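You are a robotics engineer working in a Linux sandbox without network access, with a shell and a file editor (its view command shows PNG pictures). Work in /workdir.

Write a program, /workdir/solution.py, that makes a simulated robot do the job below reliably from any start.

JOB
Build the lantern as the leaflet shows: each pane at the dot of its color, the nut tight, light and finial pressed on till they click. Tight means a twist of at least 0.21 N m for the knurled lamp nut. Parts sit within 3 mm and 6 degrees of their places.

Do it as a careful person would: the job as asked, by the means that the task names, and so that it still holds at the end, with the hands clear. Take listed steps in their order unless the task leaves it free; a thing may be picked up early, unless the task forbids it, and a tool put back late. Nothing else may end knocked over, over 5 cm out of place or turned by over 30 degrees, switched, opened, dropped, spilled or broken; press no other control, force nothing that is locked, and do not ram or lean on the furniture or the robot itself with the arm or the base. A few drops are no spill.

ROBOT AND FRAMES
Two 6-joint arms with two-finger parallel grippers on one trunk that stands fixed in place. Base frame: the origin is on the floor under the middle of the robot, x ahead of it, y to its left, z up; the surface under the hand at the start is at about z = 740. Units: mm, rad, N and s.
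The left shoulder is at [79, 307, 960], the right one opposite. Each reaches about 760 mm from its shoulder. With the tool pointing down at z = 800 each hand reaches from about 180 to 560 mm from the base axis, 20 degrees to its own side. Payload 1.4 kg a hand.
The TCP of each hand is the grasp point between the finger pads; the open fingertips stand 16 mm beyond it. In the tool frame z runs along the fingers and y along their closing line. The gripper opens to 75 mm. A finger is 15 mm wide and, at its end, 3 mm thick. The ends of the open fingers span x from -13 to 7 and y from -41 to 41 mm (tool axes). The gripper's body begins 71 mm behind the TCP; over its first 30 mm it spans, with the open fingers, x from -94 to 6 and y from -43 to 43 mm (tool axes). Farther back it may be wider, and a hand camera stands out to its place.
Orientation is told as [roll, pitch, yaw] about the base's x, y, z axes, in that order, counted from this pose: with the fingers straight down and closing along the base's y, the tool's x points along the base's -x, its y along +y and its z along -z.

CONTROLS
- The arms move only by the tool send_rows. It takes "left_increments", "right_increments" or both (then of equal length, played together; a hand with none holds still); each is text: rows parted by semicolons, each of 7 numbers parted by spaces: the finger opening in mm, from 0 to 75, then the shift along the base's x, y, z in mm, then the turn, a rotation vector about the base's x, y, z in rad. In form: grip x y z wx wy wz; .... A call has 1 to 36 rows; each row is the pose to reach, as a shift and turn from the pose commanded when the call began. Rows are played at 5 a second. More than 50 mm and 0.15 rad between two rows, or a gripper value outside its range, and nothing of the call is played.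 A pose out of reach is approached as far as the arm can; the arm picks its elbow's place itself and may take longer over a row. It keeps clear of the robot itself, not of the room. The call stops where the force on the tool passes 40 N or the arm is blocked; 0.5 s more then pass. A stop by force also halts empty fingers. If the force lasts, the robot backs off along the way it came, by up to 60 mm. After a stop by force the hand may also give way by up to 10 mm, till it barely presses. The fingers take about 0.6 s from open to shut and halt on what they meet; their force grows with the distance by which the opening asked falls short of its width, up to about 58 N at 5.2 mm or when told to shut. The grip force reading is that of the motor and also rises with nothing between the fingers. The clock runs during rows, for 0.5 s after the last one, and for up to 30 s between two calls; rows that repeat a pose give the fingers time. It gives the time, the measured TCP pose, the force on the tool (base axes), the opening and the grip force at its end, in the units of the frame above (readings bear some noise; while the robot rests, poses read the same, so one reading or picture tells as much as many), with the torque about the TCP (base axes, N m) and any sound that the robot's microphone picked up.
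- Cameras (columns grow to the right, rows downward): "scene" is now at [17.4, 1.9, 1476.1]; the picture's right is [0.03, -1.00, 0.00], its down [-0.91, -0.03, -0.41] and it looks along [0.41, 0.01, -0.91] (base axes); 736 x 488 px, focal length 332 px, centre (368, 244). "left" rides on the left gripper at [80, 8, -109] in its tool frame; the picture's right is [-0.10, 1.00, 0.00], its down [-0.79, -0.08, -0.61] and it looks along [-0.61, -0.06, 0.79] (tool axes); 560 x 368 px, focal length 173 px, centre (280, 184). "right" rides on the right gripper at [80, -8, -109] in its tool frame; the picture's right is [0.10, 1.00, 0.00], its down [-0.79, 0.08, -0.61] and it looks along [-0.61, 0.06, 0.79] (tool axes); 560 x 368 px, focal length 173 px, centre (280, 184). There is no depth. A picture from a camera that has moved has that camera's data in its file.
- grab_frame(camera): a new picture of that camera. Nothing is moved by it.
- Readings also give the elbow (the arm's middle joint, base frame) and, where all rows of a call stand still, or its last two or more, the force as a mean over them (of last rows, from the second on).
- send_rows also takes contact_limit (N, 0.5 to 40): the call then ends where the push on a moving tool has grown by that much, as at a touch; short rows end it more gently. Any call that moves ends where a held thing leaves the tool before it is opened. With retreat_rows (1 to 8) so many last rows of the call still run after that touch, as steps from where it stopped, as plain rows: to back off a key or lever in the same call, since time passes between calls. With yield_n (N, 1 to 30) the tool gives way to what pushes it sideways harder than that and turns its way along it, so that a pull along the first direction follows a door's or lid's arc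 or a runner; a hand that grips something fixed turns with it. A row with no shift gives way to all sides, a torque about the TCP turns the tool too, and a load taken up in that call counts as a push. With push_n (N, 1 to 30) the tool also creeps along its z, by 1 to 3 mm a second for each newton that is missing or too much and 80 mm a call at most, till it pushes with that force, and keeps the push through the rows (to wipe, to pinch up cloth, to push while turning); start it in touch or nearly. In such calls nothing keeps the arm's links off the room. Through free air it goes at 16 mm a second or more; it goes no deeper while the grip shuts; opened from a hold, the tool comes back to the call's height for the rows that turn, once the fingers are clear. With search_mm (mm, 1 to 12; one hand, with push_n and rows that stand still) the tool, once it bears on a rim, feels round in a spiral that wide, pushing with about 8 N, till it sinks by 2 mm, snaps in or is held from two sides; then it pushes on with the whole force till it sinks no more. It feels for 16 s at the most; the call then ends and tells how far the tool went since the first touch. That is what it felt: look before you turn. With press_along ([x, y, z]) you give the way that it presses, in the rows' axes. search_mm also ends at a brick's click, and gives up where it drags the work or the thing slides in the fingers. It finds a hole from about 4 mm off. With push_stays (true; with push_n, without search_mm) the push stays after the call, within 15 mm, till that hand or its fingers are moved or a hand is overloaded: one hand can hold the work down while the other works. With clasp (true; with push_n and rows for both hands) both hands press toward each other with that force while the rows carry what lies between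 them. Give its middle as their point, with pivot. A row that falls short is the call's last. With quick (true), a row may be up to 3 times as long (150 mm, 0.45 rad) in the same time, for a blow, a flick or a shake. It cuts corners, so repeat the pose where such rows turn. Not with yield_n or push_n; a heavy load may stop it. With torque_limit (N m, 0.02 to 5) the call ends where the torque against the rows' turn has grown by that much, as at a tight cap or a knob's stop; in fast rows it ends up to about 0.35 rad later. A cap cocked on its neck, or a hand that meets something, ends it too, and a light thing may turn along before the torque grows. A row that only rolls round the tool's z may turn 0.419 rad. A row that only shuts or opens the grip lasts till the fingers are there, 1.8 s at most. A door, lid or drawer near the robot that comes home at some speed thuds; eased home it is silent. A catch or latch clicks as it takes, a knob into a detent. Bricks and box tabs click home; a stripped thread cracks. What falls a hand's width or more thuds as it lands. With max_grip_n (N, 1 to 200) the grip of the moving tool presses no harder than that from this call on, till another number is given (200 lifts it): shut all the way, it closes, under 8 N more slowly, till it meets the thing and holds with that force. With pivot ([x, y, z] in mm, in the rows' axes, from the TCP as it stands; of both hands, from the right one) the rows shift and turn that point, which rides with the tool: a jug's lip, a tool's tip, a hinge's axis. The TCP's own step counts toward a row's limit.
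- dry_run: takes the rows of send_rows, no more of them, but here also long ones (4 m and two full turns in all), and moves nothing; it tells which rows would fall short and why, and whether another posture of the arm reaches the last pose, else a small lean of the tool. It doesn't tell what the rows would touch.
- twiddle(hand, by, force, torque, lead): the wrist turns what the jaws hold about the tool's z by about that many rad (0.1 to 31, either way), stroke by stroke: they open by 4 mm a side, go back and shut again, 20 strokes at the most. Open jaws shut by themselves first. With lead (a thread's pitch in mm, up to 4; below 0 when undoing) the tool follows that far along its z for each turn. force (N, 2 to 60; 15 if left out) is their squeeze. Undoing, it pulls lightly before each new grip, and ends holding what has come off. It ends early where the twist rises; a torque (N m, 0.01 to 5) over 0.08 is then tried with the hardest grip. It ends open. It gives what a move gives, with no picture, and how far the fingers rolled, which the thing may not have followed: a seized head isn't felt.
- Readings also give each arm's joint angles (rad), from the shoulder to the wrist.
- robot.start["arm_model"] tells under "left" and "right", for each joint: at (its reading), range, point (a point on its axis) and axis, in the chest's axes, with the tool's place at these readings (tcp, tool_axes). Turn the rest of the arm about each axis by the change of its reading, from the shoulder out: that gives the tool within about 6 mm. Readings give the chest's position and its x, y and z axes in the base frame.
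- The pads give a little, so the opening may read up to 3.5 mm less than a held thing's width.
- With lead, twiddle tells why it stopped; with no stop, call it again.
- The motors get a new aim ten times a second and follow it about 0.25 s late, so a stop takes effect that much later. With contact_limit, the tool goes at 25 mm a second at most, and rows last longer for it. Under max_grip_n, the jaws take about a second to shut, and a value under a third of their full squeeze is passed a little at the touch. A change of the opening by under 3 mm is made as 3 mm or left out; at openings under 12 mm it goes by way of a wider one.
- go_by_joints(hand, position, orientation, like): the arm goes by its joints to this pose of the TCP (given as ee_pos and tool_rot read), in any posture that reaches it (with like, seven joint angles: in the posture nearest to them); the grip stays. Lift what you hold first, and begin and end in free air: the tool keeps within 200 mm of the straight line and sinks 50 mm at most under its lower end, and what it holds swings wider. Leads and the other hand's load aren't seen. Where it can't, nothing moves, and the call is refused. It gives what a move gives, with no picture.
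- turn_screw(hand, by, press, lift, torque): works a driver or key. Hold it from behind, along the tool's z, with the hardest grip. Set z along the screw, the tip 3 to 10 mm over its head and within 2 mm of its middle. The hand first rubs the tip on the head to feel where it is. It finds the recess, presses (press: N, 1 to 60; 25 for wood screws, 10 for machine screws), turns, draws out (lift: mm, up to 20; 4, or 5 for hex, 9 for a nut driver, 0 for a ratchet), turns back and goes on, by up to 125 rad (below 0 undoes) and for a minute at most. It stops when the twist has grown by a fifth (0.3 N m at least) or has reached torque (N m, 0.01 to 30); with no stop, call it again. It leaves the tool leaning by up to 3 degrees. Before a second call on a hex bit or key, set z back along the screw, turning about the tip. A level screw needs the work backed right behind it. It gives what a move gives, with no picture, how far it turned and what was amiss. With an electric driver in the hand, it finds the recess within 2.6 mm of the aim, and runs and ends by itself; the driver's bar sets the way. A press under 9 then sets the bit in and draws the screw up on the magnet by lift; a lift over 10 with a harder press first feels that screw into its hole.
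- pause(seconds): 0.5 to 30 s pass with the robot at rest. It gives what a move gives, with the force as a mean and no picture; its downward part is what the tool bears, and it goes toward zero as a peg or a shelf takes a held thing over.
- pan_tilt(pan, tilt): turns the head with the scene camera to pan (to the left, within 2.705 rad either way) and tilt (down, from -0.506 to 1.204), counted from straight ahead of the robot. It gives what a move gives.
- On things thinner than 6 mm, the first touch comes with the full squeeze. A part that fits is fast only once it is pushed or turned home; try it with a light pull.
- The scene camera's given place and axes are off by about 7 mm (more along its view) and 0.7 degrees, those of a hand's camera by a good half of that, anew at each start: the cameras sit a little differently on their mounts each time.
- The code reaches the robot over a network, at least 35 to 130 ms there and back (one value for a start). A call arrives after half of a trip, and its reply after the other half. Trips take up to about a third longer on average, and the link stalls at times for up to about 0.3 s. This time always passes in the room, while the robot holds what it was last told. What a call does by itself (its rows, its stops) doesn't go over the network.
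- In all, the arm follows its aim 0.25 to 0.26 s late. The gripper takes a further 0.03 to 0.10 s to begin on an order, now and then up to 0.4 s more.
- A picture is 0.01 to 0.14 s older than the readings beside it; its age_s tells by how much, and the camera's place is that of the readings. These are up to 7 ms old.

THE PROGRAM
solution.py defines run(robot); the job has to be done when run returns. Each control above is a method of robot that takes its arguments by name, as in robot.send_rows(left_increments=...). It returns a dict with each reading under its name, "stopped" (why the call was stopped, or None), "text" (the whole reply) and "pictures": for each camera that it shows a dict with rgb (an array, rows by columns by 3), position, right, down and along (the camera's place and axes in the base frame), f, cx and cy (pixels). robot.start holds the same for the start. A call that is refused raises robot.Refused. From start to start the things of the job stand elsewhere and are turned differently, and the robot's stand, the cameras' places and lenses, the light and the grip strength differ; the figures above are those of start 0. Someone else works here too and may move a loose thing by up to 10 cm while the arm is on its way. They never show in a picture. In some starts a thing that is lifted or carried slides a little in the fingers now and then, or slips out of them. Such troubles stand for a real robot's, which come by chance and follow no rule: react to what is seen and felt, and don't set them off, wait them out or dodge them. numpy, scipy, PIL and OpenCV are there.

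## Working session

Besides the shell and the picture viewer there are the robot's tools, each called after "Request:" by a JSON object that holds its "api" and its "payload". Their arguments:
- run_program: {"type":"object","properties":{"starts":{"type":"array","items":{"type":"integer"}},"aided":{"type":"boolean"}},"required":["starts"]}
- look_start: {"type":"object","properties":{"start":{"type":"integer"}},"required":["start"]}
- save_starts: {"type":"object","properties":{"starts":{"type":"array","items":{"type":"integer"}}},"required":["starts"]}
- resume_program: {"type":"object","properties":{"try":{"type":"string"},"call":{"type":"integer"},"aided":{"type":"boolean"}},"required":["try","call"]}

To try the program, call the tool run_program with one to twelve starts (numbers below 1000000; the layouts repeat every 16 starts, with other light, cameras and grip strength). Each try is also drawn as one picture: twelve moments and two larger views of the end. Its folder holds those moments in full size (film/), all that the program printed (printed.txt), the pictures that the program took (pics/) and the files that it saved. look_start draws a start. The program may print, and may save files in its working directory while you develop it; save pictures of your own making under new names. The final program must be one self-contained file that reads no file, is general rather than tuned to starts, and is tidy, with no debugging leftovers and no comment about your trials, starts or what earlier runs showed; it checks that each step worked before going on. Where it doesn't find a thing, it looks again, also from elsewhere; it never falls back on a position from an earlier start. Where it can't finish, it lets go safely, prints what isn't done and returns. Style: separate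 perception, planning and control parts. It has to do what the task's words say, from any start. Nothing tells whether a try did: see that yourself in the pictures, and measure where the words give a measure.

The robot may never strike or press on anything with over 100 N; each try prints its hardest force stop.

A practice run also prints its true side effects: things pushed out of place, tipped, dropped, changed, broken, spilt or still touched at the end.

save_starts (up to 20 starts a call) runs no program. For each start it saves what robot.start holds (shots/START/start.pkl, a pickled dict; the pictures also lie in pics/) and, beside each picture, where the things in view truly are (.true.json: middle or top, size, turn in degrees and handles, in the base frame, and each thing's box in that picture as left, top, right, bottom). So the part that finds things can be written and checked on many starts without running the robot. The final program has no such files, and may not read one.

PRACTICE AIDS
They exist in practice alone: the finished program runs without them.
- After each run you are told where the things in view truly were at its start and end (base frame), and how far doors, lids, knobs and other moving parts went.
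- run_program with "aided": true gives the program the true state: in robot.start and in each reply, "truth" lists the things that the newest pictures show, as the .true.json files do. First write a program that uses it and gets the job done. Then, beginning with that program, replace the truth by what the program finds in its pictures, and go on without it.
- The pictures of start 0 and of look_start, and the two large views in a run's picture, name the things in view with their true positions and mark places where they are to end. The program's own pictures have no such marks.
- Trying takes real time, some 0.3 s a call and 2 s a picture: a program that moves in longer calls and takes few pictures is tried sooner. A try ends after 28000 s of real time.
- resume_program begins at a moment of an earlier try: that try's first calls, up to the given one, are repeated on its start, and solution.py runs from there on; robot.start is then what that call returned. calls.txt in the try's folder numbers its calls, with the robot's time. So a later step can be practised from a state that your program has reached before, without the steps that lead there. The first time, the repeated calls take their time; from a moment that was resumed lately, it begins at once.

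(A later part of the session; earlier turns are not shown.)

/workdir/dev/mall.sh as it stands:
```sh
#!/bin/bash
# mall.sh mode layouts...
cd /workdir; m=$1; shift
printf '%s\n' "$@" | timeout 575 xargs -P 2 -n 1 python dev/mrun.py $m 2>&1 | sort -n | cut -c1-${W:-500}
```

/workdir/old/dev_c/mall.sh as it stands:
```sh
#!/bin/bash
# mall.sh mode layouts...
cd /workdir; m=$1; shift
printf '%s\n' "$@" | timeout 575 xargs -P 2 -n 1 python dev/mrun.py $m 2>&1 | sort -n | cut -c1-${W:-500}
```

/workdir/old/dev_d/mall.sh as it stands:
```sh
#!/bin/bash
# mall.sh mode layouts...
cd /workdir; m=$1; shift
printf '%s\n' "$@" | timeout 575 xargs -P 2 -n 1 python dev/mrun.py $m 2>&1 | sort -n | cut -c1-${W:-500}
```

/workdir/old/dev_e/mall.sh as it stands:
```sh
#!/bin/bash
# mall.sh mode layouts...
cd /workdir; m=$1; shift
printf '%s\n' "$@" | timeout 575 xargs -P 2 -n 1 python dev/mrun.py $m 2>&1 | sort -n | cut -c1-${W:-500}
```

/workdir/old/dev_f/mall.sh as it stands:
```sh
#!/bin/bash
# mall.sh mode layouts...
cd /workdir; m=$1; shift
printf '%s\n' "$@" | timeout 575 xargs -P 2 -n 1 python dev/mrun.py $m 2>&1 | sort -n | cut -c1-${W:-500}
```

```bash
cd /workdir; sed -n 1,330p dev/p8_skills.py
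```

```text
# =============================================================================
# Control, part 2: moving both arms, and looking about.
# =============================================================================

class Mover:
    """Takes the arms from one free pose to another."""

    SPEED = 235.0

    def __init__(self, link, world):
        self.link, self.world = link, world

    def try_go(self, goals, grips=None, landing=None):
        """Move one or both arms to their goals, at the same time where they can; tells whether there was a way."""
        grips = {arm: (grips or {}).get(arm, arm.grip) for arm in goals}
        gaps = {arm: arm.gap if arm.load else grips[arm] for arm in goals}
        routes = plan_routes(self.world, goals, gaps)
        if routes is None:
            return False
        rows = {arm: np.vstack([arm.still(2 * (arm.gap > gaps[arm] + 16)), arm.rows(legs, self.SPEED, arm is landing)])
                for arm, legs in routes.items()}
        if len(rows) == 2:
            second = list(rows)[1]
            delay = least_delay(*(arm_balls(arm, rows[arm], gaps[arm], arm.carried) for arm in rows))
            rows[second] = np.vstack([second.still(delay), rows[second]])
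        note('  go', [(arm.name, len(routes[arm]), len(rows[arm])) for arm in rows])
        for arm in rows:
            arm.drift = np.eye(4)
        self.link.play({arm: arm.track(rows[arm], grips[arm]) for arm in rows})
        return True

    def go(self, arm, tool, grip=None, work=None, spots=()):
        """Move an arm; tells whether the other one has gone to one of the spots meanwhile.

        work are the poses that the arm will need next: it lands, and the other arm makes room for them.
        """
        other, landing = self.world.other(arm), None if work is None else arm
        grips = {} if grip is None else {arm: grip}
        for spot in itertools.islice(spots, 3):
            if self.try_go({arm: tool} if np.allclose(spot, other.pose) else {other: spot, arm: tool}, grips, landing):
                return True
        needs = arm_balls(arm, arm.model.joints(np.array([tool] if work is None else work))[0], Hand.OPEN, arm.carried)
        in_the_way = distances_between(needs, arm_balls(other, other.angles, other.gap, other.carried)).min() < 20
        if (in_the_way or not self.try_go({arm: tool}, grips, landing)) \
                and not self.try_go({other: rest_pose(other), arm: tool}, grips, landing):
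            self.rest()
            if not self.try_go({arm: tool}, grips, landing):
                raise Trouble(f"there is no free way for the {arm.name} arm")
        return False

    def rest(self):
        """Take both arms out of the head camera's way."""
        away = [arm for arm in self.world.arms if length((arm.pose - rest_pose(arm))[:3, 3]) > 30]
        if away and not self.try_go({arm: rest_pose(arm) for arm in away}):
            raise Trouble("there is no free way to the rest poses")


class Scout:
    """Finds out where things are."""

    FOUND = {"pane rack": 0.2}
    SHOWS = 0.35

    def __init__(self, link, world, mover):
        self.link, self.world, self.mover = link, world, mover
        self.head_error = np.eye(4)
        self.views = []

    def survey(self):
        """Find the kit, and calibrate both arms on its base."""
        world = self.world
        for arm in world.arms:
            fit = fit_mount(View(self.link.readings["pictures"][arm.name]), arm.side, arm.gap)
            arm.model.set_mount(fit.values, fit.covariance)
            note('mount', arm.name, fit.quality(), fit.values[:3])
        world.things.append(Thing("unseen", np.eye(4)))
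        self.mover.rest()
        world.things.pop()
        groups = {kind: as_delivered(kind) for kind in LOOKS if kind not in ("post", "pane")}
        world.places += [thing.place for group in groups.values() for thing in group[1:]]
        base = groups["base"][0]
        self.find_base(base)
        world.things.append(Thing("leaflet", find_leaflet(self.views[0])))
        missing = [group for group in list(groups.values())[1:] if not self.identify(self.views[0], group, 1)]
        close = [view for arm in world.arms for view in self.calibrate(arm, base)]
        for group in missing:
            self.look_for(group, rests=1)
        self.match_panes(base, close[::3])
        return base

    def overview(self, pan=0.0):
        self.mover.rest()
        self.link.call("pan_tilt", pan=pan, tilt=1.15)
        view = self.link.picture("scene")
        view.pose = self.head_error @ view.pose
        return view

    def find_base(self, base):
        """Find the base with the head camera, and by its size put that camera's height right."""
        for pan in (0.0, 0.5, -0.5):
            view = self.overview(pan)
            if self.identify(view, [base], 1):
                motion, _ = locate([view], [base], [], 2.0, spread=(4, 4, 15, 0.01, 0.01, 0.03))
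                self.head_error = frame(-UP * ((motion @ base.pose)[2, 3] - base.pose[2, 3]))
                view.pose, base.pose = self.head_error @ view.pose, levelled(motion, base.pose) @ base.pose
                return self.keep(view)
        raise Trouble("the base is nowhere to be seen")

    def keep(self, view):
        self.views.append(view)
        seen = shows(view, SPOTS, self.world.standing())
        self.world.bare[seen] |= view.sample(view.colours.bare.astype(np.float32), view.project(SPOTS[seen])) > 0.5

    def calibrate(self, arm, base):
        """Look at the base in several postures, to learn where the arm truly is; gives the views."""
        views = []
        for _ in range(3):
            for tools in calibration_spots(arm, base):
                if len(tools) and self.world.room(arm, arm.model.joints(tools[0])[0], Hand.OPEN, others=World.NOBODY) > 20:
                    self.mover.go(arm, tools[0])
                    view = arm.picture()
                    seen, quality = sight(view, base, self.world.standing(), (9 if len(views) < 2 else 4) * DEG)
                    miss = length((view.pose @ seen - base.pose)[:3, 3])
                    note('cal', arm.name, quality, difference(view.pose @ seen, base.pose))
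                    if quality > 0.45 and miss < (70 if len(views) < 2 else 25):
                        arm.model.learn(view.angles, seen, base.pose)
                        view.pose = base.pose @ inverse(seen)
                        views.append(view)
            if len(views) >= 7:
                return views
            self.look_again(base)
        raise Trouble(f"the {arm.name} camera does not see the base well enough")

    def match_panes(self, base, views):
        """Note for each pane the dot of its colour."""
        world = self.world
        panes, dots = world.of_kind("pane"), dot_hues(views, base, world.standing())
        group, views = world.group(panes[0]), []
        for attempt in range(4):
            view = self.look_at(panes[2 + attempt].middle + UP * 50) if attempt else self.views[0]
            if view and set_right(view, group, world.standing())[1] > 0.25:
                views.append(view)
                order, lead = match_hues(pane_hues(views, panes, world.standing()), dots)
                note('hues', pane_hues(views, panes, world.standing()) / DEG, dots / DEG, order, lead)
                if lead > 0.2:
                    break
        if not views:
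            raise Trouble("the colours of the panes cannot be seen")
        for pane, dot in zip(panes, order):
            pane.dot = dot

    def look_at(self, point):
        """A close picture of a point by the nearer free hand, or None."""
        for arm in sorted(self.world.arms, key=lambda arm: length(point - arm.model.linkage.root)):
            for tool in itertools.islice(look_spots(self.world, arm, point), 0 if arm.load else 3):
                if self.mover.try_go({arm: tool}) or self.mover.try_go({self.world.other(arm): rest_pose(self.world.other(arm)), arm: tool}):
                    return arm.picture()
        return None

    def identify(self, view, group, rests=None):
        """Search one view for a group of things on the table, and note where it is; tells whether it was found."""
        world, thing = self.world, group[0]
        finds = weigh(search(view, group, world.standing(group), LOOKS[thing.kind][1][:rests]), thing)
        note('search', thing.kind, [round(find.score, 2) for find in finds[:4]], finds[0].pose[:3, 3] if finds else '')
        if not finds or finds[0].score < self.FOUND.get(thing.kind, 0.3):
            return False
        move_all(group, finds[0].pose @ inverse(thing.pose))
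        world.things += [member for member in group if member not in world.things]
        thing.place, thing.seated = None, False
        clear = view.focal < 250 and all(finds[0].score > find.score + 0.08 for find in finds[1:])
        thing.sure = clear or thing.kind not in ("finial", "post") or finds[0].score > 0.8
        return True

    def find_in_place(self, view, thing):
        """Check whether a part that got lost has dropped into a place near by."""
        world = self.world
        for place in world.places:
            if place.kind == thing.kind and world.is_free(place) and length((place.pose - thing.pose)[:2, 3]) < 30:
                landmarks, others = world.group(place.carrier), world.standing([thing])
                if set_right(view, landmarks, others)[1] > self.SHOWS:
                    lowest = np.clip((thing.pose - place.pose)[2, 3], NUT_SEAT - THREAD_START, 0)
                    pose, quality = fit_seated([view], Thing(thing.kind, place.pose), others,
                                               place.hitches(lowest, place.entry + 2))
                    note('in place?', quality, (pose - place.pose)[:3, 3])
                    if quality > 0.45:
                        thing.pose, thing.place, thing.sure = pose, place, True
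                        thing.seated = pose[2, 3] - place.pose[2, 3] < SEATED and not HANDLING[thing.kind].clicks
                        return True
        return False

    def look_again(self, thing):
        """Find a part or a fixture that is not where it was believed to be."""
        thing.place, self.views = None, []
        self.look_for(self.world.group(thing), thing.middle)

    def look_for(self, group, near=None, rests=None):
        """Search the table for a group of things, first where it is likeliest."""
        world, thing = self.world, group[0]
        chance = np.ones(len(SPOTS)) if near is None else 0.003 + np.exp(-((SPOTS - near)[:, :2] ** 2).sum(axis=1) / 90 ** 2)
        chance *= world.clearance(SPOTS + UP * 5, group) > 5
        neighbours, taken = cdist(SPOTS, SPOTS) < 110, len(self.views)
        for index in range(taken + 14):
            if index >= taken:
                point = SPOTS[np.argmax((neighbours @ chance) * (chance > 0.1 * chance.max()) + chance)]
                from_head = near is not None and index == (0 if thing.shape.radius > 70 else 2)
                view = self.overview() if from_head else self.look_at(point)
                chance[np.linalg.norm(SPOTS - point, axis=1) < 50] *= 1.0 if from_head else 0.1
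                if view is None:
                    continue
                self.keep(view)
            view = self.views[min(index, len(self.views) - 1)]
            if near is not None and self.find_in_place(view, thing) or self.identify(view, group, rests):
                if thing.sure or near is None:
                    return
                chance = 0.003 + np.exp(-((SPOTS - thing.middle)[:, :2] ** 2).sum(axis=1) / 40 ** 2)
                continue
            things, points = world.standing(group), SPOTS + UP * 5
            from_afar = np.linalg.norm(points - view.pose[:3, 3], axis=1) > 330
            chance *= np.where(patches(view, thing.kind, things, points), np.where(from_afar, 30.0, 0.3),
                               np.where(shows(view, points, things), 0.02, 1.0))
        raise Trouble(f"the {thing.kind} is nowhere to be seen")


# =============================================================================
# Control, part 3: fitting parts. While one hand works, the other one's camera watches from the side.
# =============================================================================

class Fitter:
    """Picks parts and sets them in their places."""

    SHOWS = 0.3
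    ABOVE, BELOW = 3.5, 4.0
    TRIES = 8

    def __init__(self, link, world, mover):
        self.link, self.world, self.mover = link, world, mover
        self.watched = False

    @staticmethod
    def lose(thing):
        thing.sure, thing.hints = False, [hint for hint in thing.hints if hint.score < 0] + [Find(-0.2, thing.pose)]
        raise Trouble(f"the {thing.kind} is not where it was")

    def aim(self, arm, thing, radius):
        """Look at a thing from the hand above it, and put its pose and the arm's drift right."""
        view, things, group = arm.picture(), self.world.standing(), self.world.group(thing)
        view.pose = arm.drift @ view.pose
        round_one = len(group) == 1 and lean_of(thing.pose) < 0.3 and HANDLING[thing.kind].turns > 6
        turn = 0.0 if round_one else min(0.4 * radius / group[0].shape.radius, 0.25)
        dump('aim', self.world, arm, [view], thing=thing, radius=radius)
        spread = (3, 3, 2, 0.004, 0.004, 0.08)
        motion, fit = locate([view], group, things, radius, turn, spread)
        note('aim', thing.kind, fit.quality(), fit.counts, difference(motion @ thing.pose, thing.pose))
        if radius > 10 and group[0].kind == "post rack":
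            half_turn = turned_about(np.eye(4), group[0].middle, UP * math.pi)
            if locate([view], *moved(group, things, half_turn), radius, turn, spread)[1].quality() > fit.quality() + 0.08:
                move_all(group, half_turn)
                raise Trouble("the posts stand the other way round")
        if fit.quality() < (self.SHOWS if radius > 10 else 0.6 * self.SHOWS):
            if radius < 10 and fit.counts.sum() < 20:
                return
            self.lose(group[0])
        level = levelled(motion, group[0].pose)
        move_all(group, level)
        arm.drift, view.pose = level @ inverse(motion) @ arm.drift, level @ inverse(motion) @ view.pose
        if len(group) > 1:
            motion, fit = locate([view], [thing], things, 2.0, spread=(1, 1, 0.5, 0.015, 0.015, 0.03))
            note('  own', fit.quality(), fit.counts, difference(motion @ thing.pose, thing.pose))
            if fit.quality() > 0.7 * self.SHOWS:
                thing.pose = motion @ thing.pose
            elif radius > 10 and fit.counts.sum() > 20:
                self.lose(thing)

    def take(self, move, lift):
        """Close the hand on a part, with room above to lift it by so much."""
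        arm, thing, grip = move.arm, move.thing, move.grip
        self.mover.go(arm, shifted(move.tool, UP * HOVER), opening(grip), column(move.tool, lift, 50))
        self.watched = False
        grasp = inverse(thing.pose) @ move.tool
        self.aim(arm, thing, 14.0)
        arm.come_down(shifted(inverse(arm.drift) @ thing.pose @ grasp, UP * 9))
        self.aim(arm, thing, 4.0)
        arm.come_down(inverse(arm.drift) @ thing.pose @ grasp)
        arm.ease()
        miss = apply(inverse(arm.drift @ arm.pose) @ thing.pose @ grasp, Hand.PINCH) - Hand.PINCH
        if miss[2] > 4.5:
            note('short', miss, brief(arm))
            raise Trouble(f"the fingers do not get round the {thing.kind}")
        arm.send(arm.still(2), 0, max_grip_n=HANDLING[thing.kind].squeeze)
        note('shut', miss, brief(arm))
        if not max(1.2, grip.width - 5) < arm.gap < grip.width + 3:
            self.lose(thing)
        arm.load, arm.width, arm.in_tool = thing, arm.gap, shifted(inverse(grip.pose), miss * (1, 0, 1))
        thing.place, thing.seated, thing.hints = None, False, []

    def carry(self, move):
        """Bring a part to its place, set it in and let go."""
        lift = lift_for(move.thing)
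        self.take(move, lift)
        move.thing.presses = 0
        move.arm.rise(lift)
        self.put(move)

    def put(self, move):
        arm, place, other = move.arm, move.place, self.world.other(move.arm)
        tool = place.pose @ move.spin @ inverse(arm.in_tool)
        spots = watch_spots(self.world, arm, tool, place) if place.carrier else ()
        self.watched = self.mover.go(arm, shifted(tool, UP * (place.entry + 22)), None,
                                     column(tool, place.entry + 25, 50), spots)
        clicks = self.link.clicks
        if place.carrier:
            self.watched = self.watched or self.watch_from(other, spots)
            self.insert(move, spots)
            if HANDLING[place.kind].clicks or self.offset(move)[2] > 2.5:
                arm.press((6, 10, 14, 18) if HANDLING[place.kind].clicks else (8,), clicks)
        else:
            arm.lower(30)
        self.release(move, self.link.clicks > clicks)

    def press_home(self, move):
        """Take hold of a part that is in its place but not home, and press it down."""
        clicks = self.link.clicks
        self.take(move, HOVER)
        move.thing.presses += 1
        move.arm.press((10, 15, 20, 25, 30) if HANDLING[move.thing.kind].clicks else (8, 14), clicks)
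        self.release(move, self.link.clicks > clicks)

    def release(self, move, clicked=False):
```

```bash
cd /workdir; sed -n 331,600p dev/p8_skills.py; cat dev/p9_job.py
```

```text
        """Let go of the held part at its place, and see whether it sits there."""
        arm, thing, place = move.arm, move.thing, move.place
        thing.pose = place.pose @ move.spin
        thing.place, thing.sure = (place, True) if place.carrier else (None, False)
        arm.open(arm.gap + 16)
        arm.rise(HOVER)
        if place.carrier and HANDLING[thing.kind].clicks:
            note('clicked', clicked)
            thing.seated = clicked or self.seat_gap(arm, thing, place) < 1.2 * thing.presses > 0
        elif place.carrier:
            thing.seated = self.seat_gap(arm, thing, place) < SEATED

    def withdraw(self, move):
        """Take the hand up, with its part unless that has slipped out, is safely in or is stuck."""
        arm = move.arm
        if arm.load and arm.holds:
            if self.is_in(move):
                return self.release(move)
            if not arm.rise(np.clip(move.place.entry + 25 - self.offset(move)[2], HOVER, 200), contact_limit=22):
                return
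        if arm.load:
            arm.load.pose, arm.load.sure = arm.load_pose, False
        if not arm.grip:
            arm.open(arm.gap + 16)
        arm.rise(HOVER)

    def watch_from(self, watcher, spots, away=0.0):
        """Take the watching hand to the next of the spots that lies so far away; tells whether it got to one."""
        spots = (spot for spot in spots if length((spot - watcher.pose)[:3, 3]) >= away)
        return any(self.mover.try_go({watcher: spot}) for spot in itertools.islice(spots, 6))

    def pictures(self, arm):
        views = [arm.picture()]
        if self.watched:
            views.append(self.world.other(arm).picture())
            views[1].blockers.append((Hand.shape(arm.side, round(arm.gap)), inverse(views[1].pose) @ views[0].tool, 2.0))
        return views

    def measure(self, move):
        """See how the held part stands to its fixture, and put both and the arm's drift right."""
        arm, landmarks, views = move.arm, self.world.group(move.place.carrier), self.pictures(move.arm)
        dump('measure', self.world, arm, views, landmarks=landmarks, slide=0)
        seen = fit_load(views, move.thing.kind, arm.in_tool, arm.model.mount(), landmarks, self.world.standing())
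        note('  measure', seen.part, seen.marks, 'slid', difference(seen.slid @ landmarks[0].pose, landmarks[0].pose)[[0, 1, 5]],
             'dG', difference(seen.in_tool, arm.in_tool), 'drift', difference(seen.tool, views[0].tool)[:3])
        if seen.marks < 0.8 * self.SHOWS:
            self.lose(landmarks[0])
        if seen.part > max(self.SHOWS, 0.58 * seen.marks):
            move_all(landmarks, levelled(seen.slid, landmarks[0].pose))
            arm.in_tool, arm.drift = seen.in_tool, seen.tool @ inverse(views[0].tool)
        elif not self.is_in(move):
            raise Trouble(f"the {move.thing.kind} has shifted in the hand")

    @staticmethod
    def offset(move):
        """How far the held part's tip is from where it is to end."""
        return apply(move.arm.load_pose, move.place.tip) - apply(move.place.pose, move.place.tip)

    def align(self, move, gate, bias):
        """Bring the held part just over a gate; tells whether it is seen to be in line with it."""
        arm, above = move.arm, UP * (gate.height + self.ABOVE) + bias
        for slack in (1.0, 1.25, 1.5, 1.75, 2.5):
            goal, miss = shifted(move.place.pose @ move.spin, above), self.offset(move) - above
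            turn = length(difference(goal, arm.load_pose)[3:])
            note('align', round(gate.height), miss, difference(arm.load_pose, goal)[3:] / DEG)
            if max(length(miss[:2]) / gate.tolerance, turn / DEG / max(1.0, gate.tolerance)) < slack \
                    and 1.5 - self.ABOVE < miss[2] < 15:
                return True
            arm.settle(inverse(arm.drift) @ goal @ inverse(arm.in_tool), apply(arm.in_tool, move.place.tip),
                       0.8 * gate.tolerance)
            self.measure(move)
        return False

    def sink(self, move, level):
        """Lower the held part to a level over its seat; tells whether it got there, or at least safely in."""
        move.arm.lower(self.offset(move)[2] - level)
        note('sank', round(level), self.offset(move), brief(move.arm))
        return self.offset(move)[2] < max(level + 2.2, move.place.safe)

    def pass_gate(self, move, gate, end):
        """Try the gate with a short step, then go on down to the level end; where the part is held up, feel about."""
        arm = move.arm
        for level in (gate.height - self.BELOW, end):
            if not self.sink(move, level):
                if gate.feel:
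                    arm.send(arm.still(3), search_mm=4, **arm.pushing(5))
                    note('felt', self.offset(move), brief(arm))
                if not ((gate.feel or level == end) and self.sink(move, level)):
                    return

    def is_in(self, move):
        offset = self.offset(move)
        return move.place.carrier and offset[2] < move.place.safe and length(offset[:2]) < 6

    def insert(self, move, spots):
        """Lower the held part from gate to gate till it is safely in.

        Where it is blocked the hand lifts it clear and lines it up anew.
        Later the watcher looks from elsewhere, and at last the aim is varied a little.
        """
        arm, place = move.arm, move.place
        gate, blocks = place.gates[0], 0
        self.measure(move)
        while blocks < self.TRIES:
            below = next((other for other in place.gates if other.height < gate.height), None)
            end = below.height + self.ABOVE if below else -2.0
            if self.align(move, gate, heading(2.4 * blocks) * 0.8 * (blocks > 2)):
                self.pass_gate(move, gate, end)
                if not self.is_in(move) or self.offset(move)[2] > 2.5:
                    self.measure(move)
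            height = self.offset(move)[2]
            note('at', self.offset(move))
            if self.is_in(move):
                return
            if below and height < end + 3:
                gate = below
                continue
            blocks += 1
            gate = min((other for other in place.gates if other.height > height - 3), default=place.gates[0])
            note('blocked', blocks, gate)
            arm.rise(max(gate.height + PIN + 3 - height, 1.0), 50.0)
            if blocks == 2 and self.watch_from(self.world.other(arm), spots, 120.0):
                self.watched = True
                self.measure(move)
        raise Trouble(f"the {move.thing.kind} does not go in")

    def seat_gap(self, arm, thing, place):
        """How far above its seat a part is seen after it was let go."""
        things = [other for other in self.world.standing() if other.place is not place]
        landmarks = [other for other in self.world.group(place.carrier) if other in things]
        views = self.pictures(arm)
        dump('seat', self.world, arm, views, thing=thing, landmarks=landmarks)
        views = [view for view in views if set_right(view, landmarks, things + [thing])[1] > 0.8 * self.SHOWS]
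        if not views:
            self.lose(landmarks[0])
        pose, quality = fit_seated(views, thing, things, place.hitches(0, place.safe + 5))
        note('seat', thing.kind, len(views), quality, difference(pose, thing.pose))
        if quality < 1.1 * self.SHOWS:
            self.lose(thing)
        gap = pose[2, 3] - thing.pose[2, 3]
        if gap > SEATED:
            thing.pose = pose
        return gap


class Screwer:
    """Turns the nut down its thread stroke by stroke, and tightens it. Headings are those of the tool about the rod."""

    SNUG, TIGHT = 0.15, 0.3

    def __init__(self, world, mover, nut):
        self.world, self.mover, self.nut = world, mover, nut
        self.strokes = plan_strokes(world, nut)
        if self.strokes is None:
            raise Trouble("no hand can turn the nut")
        self.arm, self.start, self.heading = self.strokes.arm, self.strokes.high - 0.2, self.strokes.door
        self.bias = np.zeros(3)
        note('strokes', self.arm.name, np.array(self.strokes[2:]) / DEG)

    def tool_at(self, angle, lift=0.0):
        return inverse(self.arm.drift) @ upright(self.nut.pose[:3, 3] + UP * lift, angle) @ self.strokes.grip

    def arc(self, first, last, step, lift=0.0):
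        count = max(1, math.ceil(abs(last - first) / step))
        return np.array([self.tool_at(angle, lift) for angle in np.linspace(first, last, count + 1)[1:]])

    def swing(self, tools, bias=0.0):
        """Open the fingers and go quickly round the rod."""
        tools[:, :3, 3] += np.linspace(0, 2, len(tools)).clip(0, 1)[:, None] * bias
        rows = self.arm.model.joints(tools)[0]
        self.arm.send(np.vstack([self.arm.still(1), rows, rows[-1]]), SWING_GAP, quick=True)

    def look(self):
        """Put the arm's drift and the nut's height right."""
        arm, nut, things = self.arm, self.nut, self.world.standing()
        view, landmarks = arm.picture(), self.world.group(nut)
        view.pose = arm.drift @ view.pose
        dump('screw', self.world, arm, [view], landmarks=landmarks)
        motion, quality = set_right(view, landmarks, things)
        if quality < Fitter.SHOWS:
            Fitter.lose(landmarks[0])
        arm.drift = motion @ arm.drift
        nut.pose = shifted(nut.pose, UP * 0.5 * (fit_seated([view], nut, things, np.outer((-1, -0.5, 0, 0.5, 1), UP))[0] - nut.pose)[2, 3])
        note('  look', quality, 'nut', nut.pose[2, 3] - BASE_TOP, 'drift', difference(arm.drift @ arm.pose, arm.pose))

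    def wind_up(self):
        """Go a little past the start of the stroke and come forward to it, till the nut is seen between the pads."""
        high = self.strokes.high
        for attempt in range(4):
            learning = attempt == 0 and self.heading < self.start - 2
            self.swing(np.concatenate([self.arc(self.heading, high, 0.36, 3.0), [self.tool_at(high, 3.0)],
                                       self.arc(high, self.start, 0.07)]), self.bias * learning)
            self.heading = self.start
            self.look()
            miss = apply(self.tool_at(self.start), Hand.PINCH) - apply(self.arm.pose, Hand.PINCH)
            note('  swung', miss)
            self.bias += 0.8 * miss * learning
            if length(miss[:2]) < 2 and abs(miss[2]) < 1.3 or miss[2] < -6:
                break
        if length(miss) > 6:
            raise Trouble("the fingers do not get round the nut")

    def stroke(self, snug):
        """Grip the nut and turn it, pressing a little; tells whether the twist ended it."""
        arm, tool = self.arm, self.arm.pose
        before = arm.reading("ft_torque")
        rows = arm.model.joints(self.arc(self.start, self.strokes.low, 0.06 if snug else 0.14))[0][:32]
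        stopped = arm.send(np.vstack([arm.still(1), rows]), 0, max_grip_n=58, **arm.pushing(8 if snug else 3),
                           torque_limit=self.TIGHT if snug else self.SNUG)
        self.heading += wrap(difference(arm.pose, tool)[5] + 2) - 2
        note('stroke', snug, stopped, (self.start - self.heading) / DEG, before, brief(arm))
        if arm.gap < HANDLING["nut"].width - 5:
            Fitter.lose(self.nut)
        return stopped

    def screw_home(self):
        arm, nut, door = self.arm, self.nut, self.strokes.door
        arm.drift = np.eye(4)
        sweep = self.arc(self.strokes.low - 0.1, self.strokes.high, 0.4)
        self.mover.go(arm, self.tool_at(door, HOVER), SWING_GAP, np.concatenate([sweep, [self.tool_at(door, HOVER)]]))
        self.look()
        arm.come_down(self.tool_at(door, 3.0))
        seat, snug, tight, run = BASE_TOP + NUT_SEAT, False, False, 0.0
        while not tight and run < THREAD_START - NUT_SEAT + 4 * PITCH:
            self.wind_up()
            stopped = self.stroke(snug)
            advance = PITCH * (self.start - self.heading) / (2 * math.pi)
            run += max(advance, 0.2)
            nut.pose[2, 3] = max(seat, nut.pose[2, 3] - advance)
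            tight = snug and stopped and nut.pose[2, 3] < seat + 1.5
            snug = stopped or (snug and nut.pose[2, 3] < seat + 0.5)
        self.swing(self.arc(self.heading, door, 0.36, 3.0))
        arm.rise(HOVER)
        if not tight:
            raise Trouble("the nut does not come tight")


# =============================================================================
# The job.
# =============================================================================

class Job:
    """Builds the lantern step by step, and gets over what goes wrong on the way."""

    PATIENCE = 6

    def __init__(self, robot):
        self.link = Link(robot)
        self.world = World([Arm(self.link, name) for name in SIDES])
        self.mover = Mover(self.link, self.world)
        self.scout = Scout(self.link, self.world, self.mover)
        self.fitter = Fitter(self.link, self.world, self.mover)
        self.steps, self.nut_tight = [], False
        self.move = NO_MOVE

    def prepare(self):
        self.steps = leaflet_steps(self.scout.survey())
        self.world.places += [place for places in self.steps for place in places]

    def build(self):
        for places in self.steps:
            for count in range(1, len(places) + 1):
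                self.persist(self.fill, places, count)
            if places[0].kind == "nut":
                self.persist(self.tighten, places)
            print(f"done: {places[0].kind}")

    def persist(self, work, *arguments):
        """Do a piece of work; after a trouble, draw back and go on from how things then stand."""
        for attempt in range(self.PATIENCE):
            try:
                if attempt:
                    self.draw_back()
                return work(*arguments)
            except Trouble as trouble:
                note('TROUBLE', trouble)
                checkpoint(self, 'trouble')
                print(f"trouble: {trouble}")
        raise Trouble("too many troubles at one step")

    def draw_back(self):
        """Lift the working hand clear, find what got lost, and put down what is still held."""
        world, arm = self.world, self.move.arm
        if arm:
            world.mishaps[arm].append(arm.pose)
            self.fitter.withdraw(self.move)
        for thing in world.standing():
            if not thing.sure and thing.kind != "finial":
                self.scout.look_again(thing)
        if arm and arm.load:
            self.put_aside(arm)

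    def put_aside(self, arm):
        """Set the held part in a rack or on the table, to take it anew."""
        world, thing = self.world, arm.load
        racks = [place for place in world.places
                 if place.kind == thing.kind and place.carrier.kind in RACKS and world.is_free(place)]
        for place in racks + table_places(world, thing, arm.pose[:3, 3]):
            tool = Reach(world, arm, thing, place.pose, place.entry + 25, [self.move.grip]).best(0)[1]
            if tool is not None:
                self.move = self.move._replace(place=place, spin=inverse(place.pose) @ tool @ inverse(self.move.grip.pose))
                return self.fitter.put(self.move)
        raise Trouble(f"there is no room to put the {thing.kind} down")

    def fill(self, places, count):
        """Move parts till so many of the places are filled."""
        for _ in range(6):
            if sum(map(self.world.is_filled, places)) >= count:
                return
            checkpoint(self)
            self.move, action = self.next_move(places)
            note('MOVE', action.__name__, self.move.thing.kind, self.move.arm.name, self.move.cost, 'tilt', math.acos(-self.move.grip.pose[2, 2]) / DEG,
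                 'from', self.move.thing.pose[:3, 3], 'to', self.move.place.pose[:3, 3], 'stage' * (self.move.place is not self.move.aim), 'clock', self.link.readings.get('clock'))
            action(self.move)
        raise Trouble(f"the {places[0].kind} does not get to its place")

    def next_move(self, places):
        """What to do next toward filling these places: a move, and the skill that makes it."""
        world, kind = self.world, places[0].kind
        for thing in world.of_kind(kind):
            if not thing.sure:
                self.scout.look_again(thing)
        wanted = [place for place in places if not world.is_filled(place)]
        things = [thing for thing in world.of_kind(kind) if thing.place in wanted or thing.place not in places]
        astray = [thing for thing in things if thing.place in places]
        if self.move.aim in wanted and self.move.thing.place is self.move.place is not self.move.aim:
            things, wanted = [self.move.thing], [self.move.aim]
        elif astray:
            thing, things = astray[0], astray[:1]
            if thing.dot == thing.place.dot and thing.presses < 1 + HANDLING[kind].clicks \
                    and (thing.pose - thing.place.pose)[2, 3] < thing.place.safe and (move := plan_press(world, thing)).arm:
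                return move, self.fitter.press_home
        wanted = [place for place in wanted if any(thing.dot == place.dot and (thing.place is place or world.is_free(place))
                                                   for thing in things)]
        spare = [place for place in world.places if place.kind == kind and world.is_free(place)]
        move = plan_move(world, things, wanted, spare) if wanted else NO_MOVE
        if not move.arm:
            raise Trouble(f"no hand can bring a {kind} to its place")
        return move, self.fitter.carry

    def tighten(self, places):
        self.fill(places, 1)
        checkpoint(self)
        screwer = Screwer(self.world, self.mover, self.world.of_kind("nut")[0])
        self.move = NO_MOVE._replace(arm=screwer.arm)
        screwer.screw_home()
        self.nut_tight = True

    def finish(self):
        """Let go of whatever is held, take the hands away, and say what is not done."""
        undone = [place.kind for places in self.steps for place in places if not self.world.is_filled(place)]
        undone += ["tightening the nut"] * (not self.nut_tight) if self.steps else ["everything"]
        for ending in (self.draw_back, self.let_go, self.mover.rest) if undone else (self.mover.rest,):
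            try:
                ending()
            except Trouble as trouble:
                print(f"trouble: {trouble}")
        print("not done: " + ", ".join(undone) if undone else "the lantern is built")

    def let_go(self):
        """Lower what could not be put aside till it touches, and open the hand."""
        for arm in self.world.arms:
            if arm.load:
                arm.lower(apply(arm.load_pose, arm.load.shape.corners)[:, 2].min() - TABLE + 3)
                arm.open(arm.gap + 16)
                arm.rise(2 * HOVER)


def run(robot):
    job = Job(robot)
    try:
        job.prepare()
        job.build()
    except Exception as error:
        print(f"stopped: {error}")
    job.finish()
```

```bash
cd /workdir; sleep 60; cat dev/smoke.py; tail -c 1500 tmp/smoke1.txt; cat dev/mrun.py
```

```text
import sys,os,runpy; sys.path.insert(0,'/workdir/dev')
os.environ['OMP_NUM_THREADS']=os.environ['OPENBLAS_NUM_THREADS']='1'
from lib import *
exec(compile(open('/workdir/dev/mock.py').read(),'/workdir/dev/mock.py','exec'))
d='/workdir/mruns/smoke'; os.makedirs(d,exist_ok=True); os.chdir(d)
for f in glob.glob('*.pkl'): os.remove(f)
m=Mock(int(sys.argv[1]),0); runpy.run_path('/workdir/solution.py')['run'](m); print(m.verdict())
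if os.path.exists('trace.txt'): os.system('grep -A12 Traceback trace.txt | head -30')
import sys,os; sys.path.insert(0,'/workdir/dev')
os.environ['OMP_NUM_THREADS']=os.environ['OPENBLAS_NUM_THREADS']='1'
from lib import *
exec(compile(open('/workdir/dev/mock.py').read(),'/workdir/dev/mock.py','exec'))
import lib,contextlib
lib.note=note
EV={}
exec(open('/workdir/dev/events.py').read())
mode=sys.argv[1]; Job.PATIENCE=int(os.environ.get("PAT",Job.PATIENCE))
for lay in sys.argv[2:]:
    lay,seed=(list(map(int,lay.split(':')))+[0])[:2]
    d=f'/workdir/mruns/{mode}{lay:02d}_{seed}'; os.makedirs(d,exist_ok=True); os.chdir(d); t0=time.time()
    for f in glob.glob('*.png')+glob.glob('*.pkl'): os.remove(f)
    m=Mock(lay,seed,EV[mode](lay,seed),d if os.environ.get('PICS') else None); r=begin(m); r.f=open(os.devnull,'wb')
    with open('printed.txt','w') as f, contextlib.redirect_stdout(f):
        try: job=Job(r); job.prepare(); job.build(); job.finish()
        except Exception: print(' '.join(traceback.format_exc().splitlines()[-4:]))
    print(lay,m.verdict(),'wall %.0f'%(time.time()-t0),[l.strip() for l in open('printed.txt') if not l.startswith('done')],flush=True)
```

```bash
cd /workdir; sleep 45; cat tmp/smoke1.txt; ps aux | grep smoke | head -3; grep -E "MOVE|TROUBLE|DROPPED|EXPERIMENT|END" mruns/smoke/trace.txt | cut -c1-170
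```

```text
done: light
done: tube
trouble: test drop
done: post
trouble: test drop
trouble: the pane rack is not where it was
done: pane
done: roof
done: cap
done: nut
done: bead
done: finial
the lantern is built
missing [] tq 0.30 clock 1034 cpu 89 calls 545 pics 221 problems 2 ['dropped post [361. 390. 768.]', 'dropped pane [ 304. -372.  752.]']
agent    14711  0.0  0.0   4320  2652 ?        S    22:41   0:00 grep smoke
[0] EXPERIMENT True
[43] MOVE carry light right 1.72 tilt 55.0 from [ 334.21 -196.35  740.  ] to [416.26 -44.46 764.  ]  clock 68.2
[64] MOVE carry tube right 0.47 tilt 60.0 from [ 468.63 -459.7   740.  ] to [416.45 -44.43 780.  ]  clock 112.9
[87] MOVE carry post right 1.84 tilt 50.0 from [481.22 130.73 763.3 ] to [475.52 -78.19 764.  ]  clock 153.7
[106] MOVE carry post left 1.11 tilt 35.0 from [524.06 230.43 763.3 ] to [ 416.81 -112.53  764.  ]  clock 187.9
[128] MOVE carry post left 0.66 tilt 35.0 from [476.01 227.96 763.3 ] to [357.76 -78.62 764.  ]  clock 229.3
[138] DROPPED post [360. 380. 768.]
[138] TROUBLE test drop
[141] MOVE carry post left 0.82 tilt 35.0 from [479.05 180.   763.3 ] to [475.14  -9.94 764.  ]  clock 256.0
[161] MOVE carry post left 0.66 tilt 35.0 from [526.95 182.96 763.3 ] to [357.77 -78.8  764.  ]  clock 290.9
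[180] MOVE carry post left 0.41 tilt 35.0 from [530.02 135.26 763.3 ] to [357.36 -10.58 764.  ]  clock 322.3
[199] MOVE carry post left 4.92 tilt 55.0 from [368.73 426.33 749.5 ] to [415.9   23.52 764.  ]  clock 353.0
[221] MOVE carry pane right 2.75 tilt 50.0 from [ 487.57 -211.89  746.  ] to [445.52   6.8  764.  ]  clock 389.9
[242] MOVE carry pane right 1.68 tilt 40.0 from [ 488.69 -313.38  746.  ] to [475.2  -44.03 764.  ]  clock 429.8
[261] MOVE carry pane right 0.87 tilt 25.0 from [ 487.41 -176.96  746.  ] to [387.37 -95.66 764.  ]  clock 466.9
[281] MOVE carry pane right 0.74 tilt 25.0 from [ 487.99 -245.38  746.  ] to [357.3  -44.91 764.  ]  clock 503.9
[301] MOVE carry pane right 0.62 tilt 25.0 from [ 488.21 -279.13  746.  ] to [386.48   6.56 764.  ]  clock 541.2
[311] DROPPED pane [ 300. -380.  752.]
[311] TROUBLE test drop
[314] MOVE carry pane right 12.34 tilt 50.0 from [ 280.67 -322.14  742.  ] to [ 487.53 -210.97  746.  ] stage clock 566.9
[325] TROUBLE the pane rack is not where it was
[341] MOVE carry pane right 0.62 tilt 25.0 from [ 488.6  -279.45  746.  ] to [386.48   6.56 764.  ]  clock 618.7
[360] MOVE carry pane right 0.61 tilt 25.0 from [ 488.72 -347.03  746.  ] to [446.05 -95.32 764.  ]  clock 656.3
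[379] MOVE carry roof left 0.36 tilt 30.0 from [328.76 193.01 740.  ] to [416.4  -44.48 860.  ]  clock 690.2
[406] MOVE carry cap right 1.14 tilt 20.0 from [ 580.97 -371.83  740.  ] to [416.32 -44.32 882.  ]  clock 734.1
[429] MOVE carry nut right 1.14 tilt 20.0 from [ 261.24 -171.21  740.  ] to [416.33 -44.52 897.5 ]  clock 770.1
[496] MOVE carry bead right 1.56 tilt 45.0 from [279.04 -63.86 740.  ] to [416.44 -44.51 903.  ]  clock 945.4
[523] MOVE carry finial right 1.32 tilt 80.0 from [ 331.99 -278.89  748.  ] to [416.43 -44.72 921.  ]  clock 994.2
[545] END 1034.0
```

```bash
cd /workdir; dev/mall.sh n 0 2 3 4 5 6 7 8 9 10
```

```text
0 missing [] tq 0.31 clock 936 cpu 84 calls 499 pics 210 problems 1 ['collision left -1.1 thing 7 [367.   7. 898.]'] wall 111 ['the lantern is built']
2 missing [] tq 0.31 clock 1048 cpu 93 calls 555 pics 229 problems 0 [] wall 123 ['trouble: the post has shifted in the hand', 'the lantern is built']
3 missing [] tq 0.31 clock 964 cpu 88 calls 516 pics 220 problems 0 [] wall 118 ['the lantern is built']
4 missing [] tq 0.31 clock 965 cpu 84 calls 513 pics 213 problems 0 [] wall 112 ['the lantern is built']
5 missing [] tq 0.31 clock 1002 cpu 82 calls 532 pics 220 problems 0 [] wall 110 ['the lantern is built']
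6 missing [] tq 0.30 clock 1032 cpu 85 calls 561 pics 236 problems 4 ['collision left -1.2 thing 0 [419.  12. 883.]', 'collision right -1.3 thing 7 [253. -19. 756.]', 'collision right -1.1 thing 0 [253. -19. 756.]', 'collision right -1.4 thing 6 [417.   6. 898.]'] wall 114 ['trouble: the post has shifted in the hand', 'trouble: the post has shifted in the hand', 'the lantern is built']
7 missing [] tq 0.31 clock 957 cpu 75 calls 518 pics 218 problems 1 ['collision right -1.2 thing 7 [414.   7. 898.]'] wall 99 ['the lantern is built']
8 missing [] tq 0.31 clock 964 cpu 74 calls 520 pics 216 problems 0 [] wall 98 ['the lantern is built']
9 missing [] tq 0.30 clock 937 cpu 73 calls 505 pics 213 problems 1 ['collision left -1.4 thing 0 [412. -36. 883.]'] wall 97 ['the lantern is built']
10 missing [] tq 0.31 clock 982 cpu 77 calls 507 pics 207 problems 3 ['collision right -2.1 thing 5 [ 192. -348.  756.]', 'collision right -1.9 thing 1 [ 192. -348.  756.]', 'collision right -1.9 thing 8 [359. -93. 898.]'] wall 102 ['the lantern is built']
```

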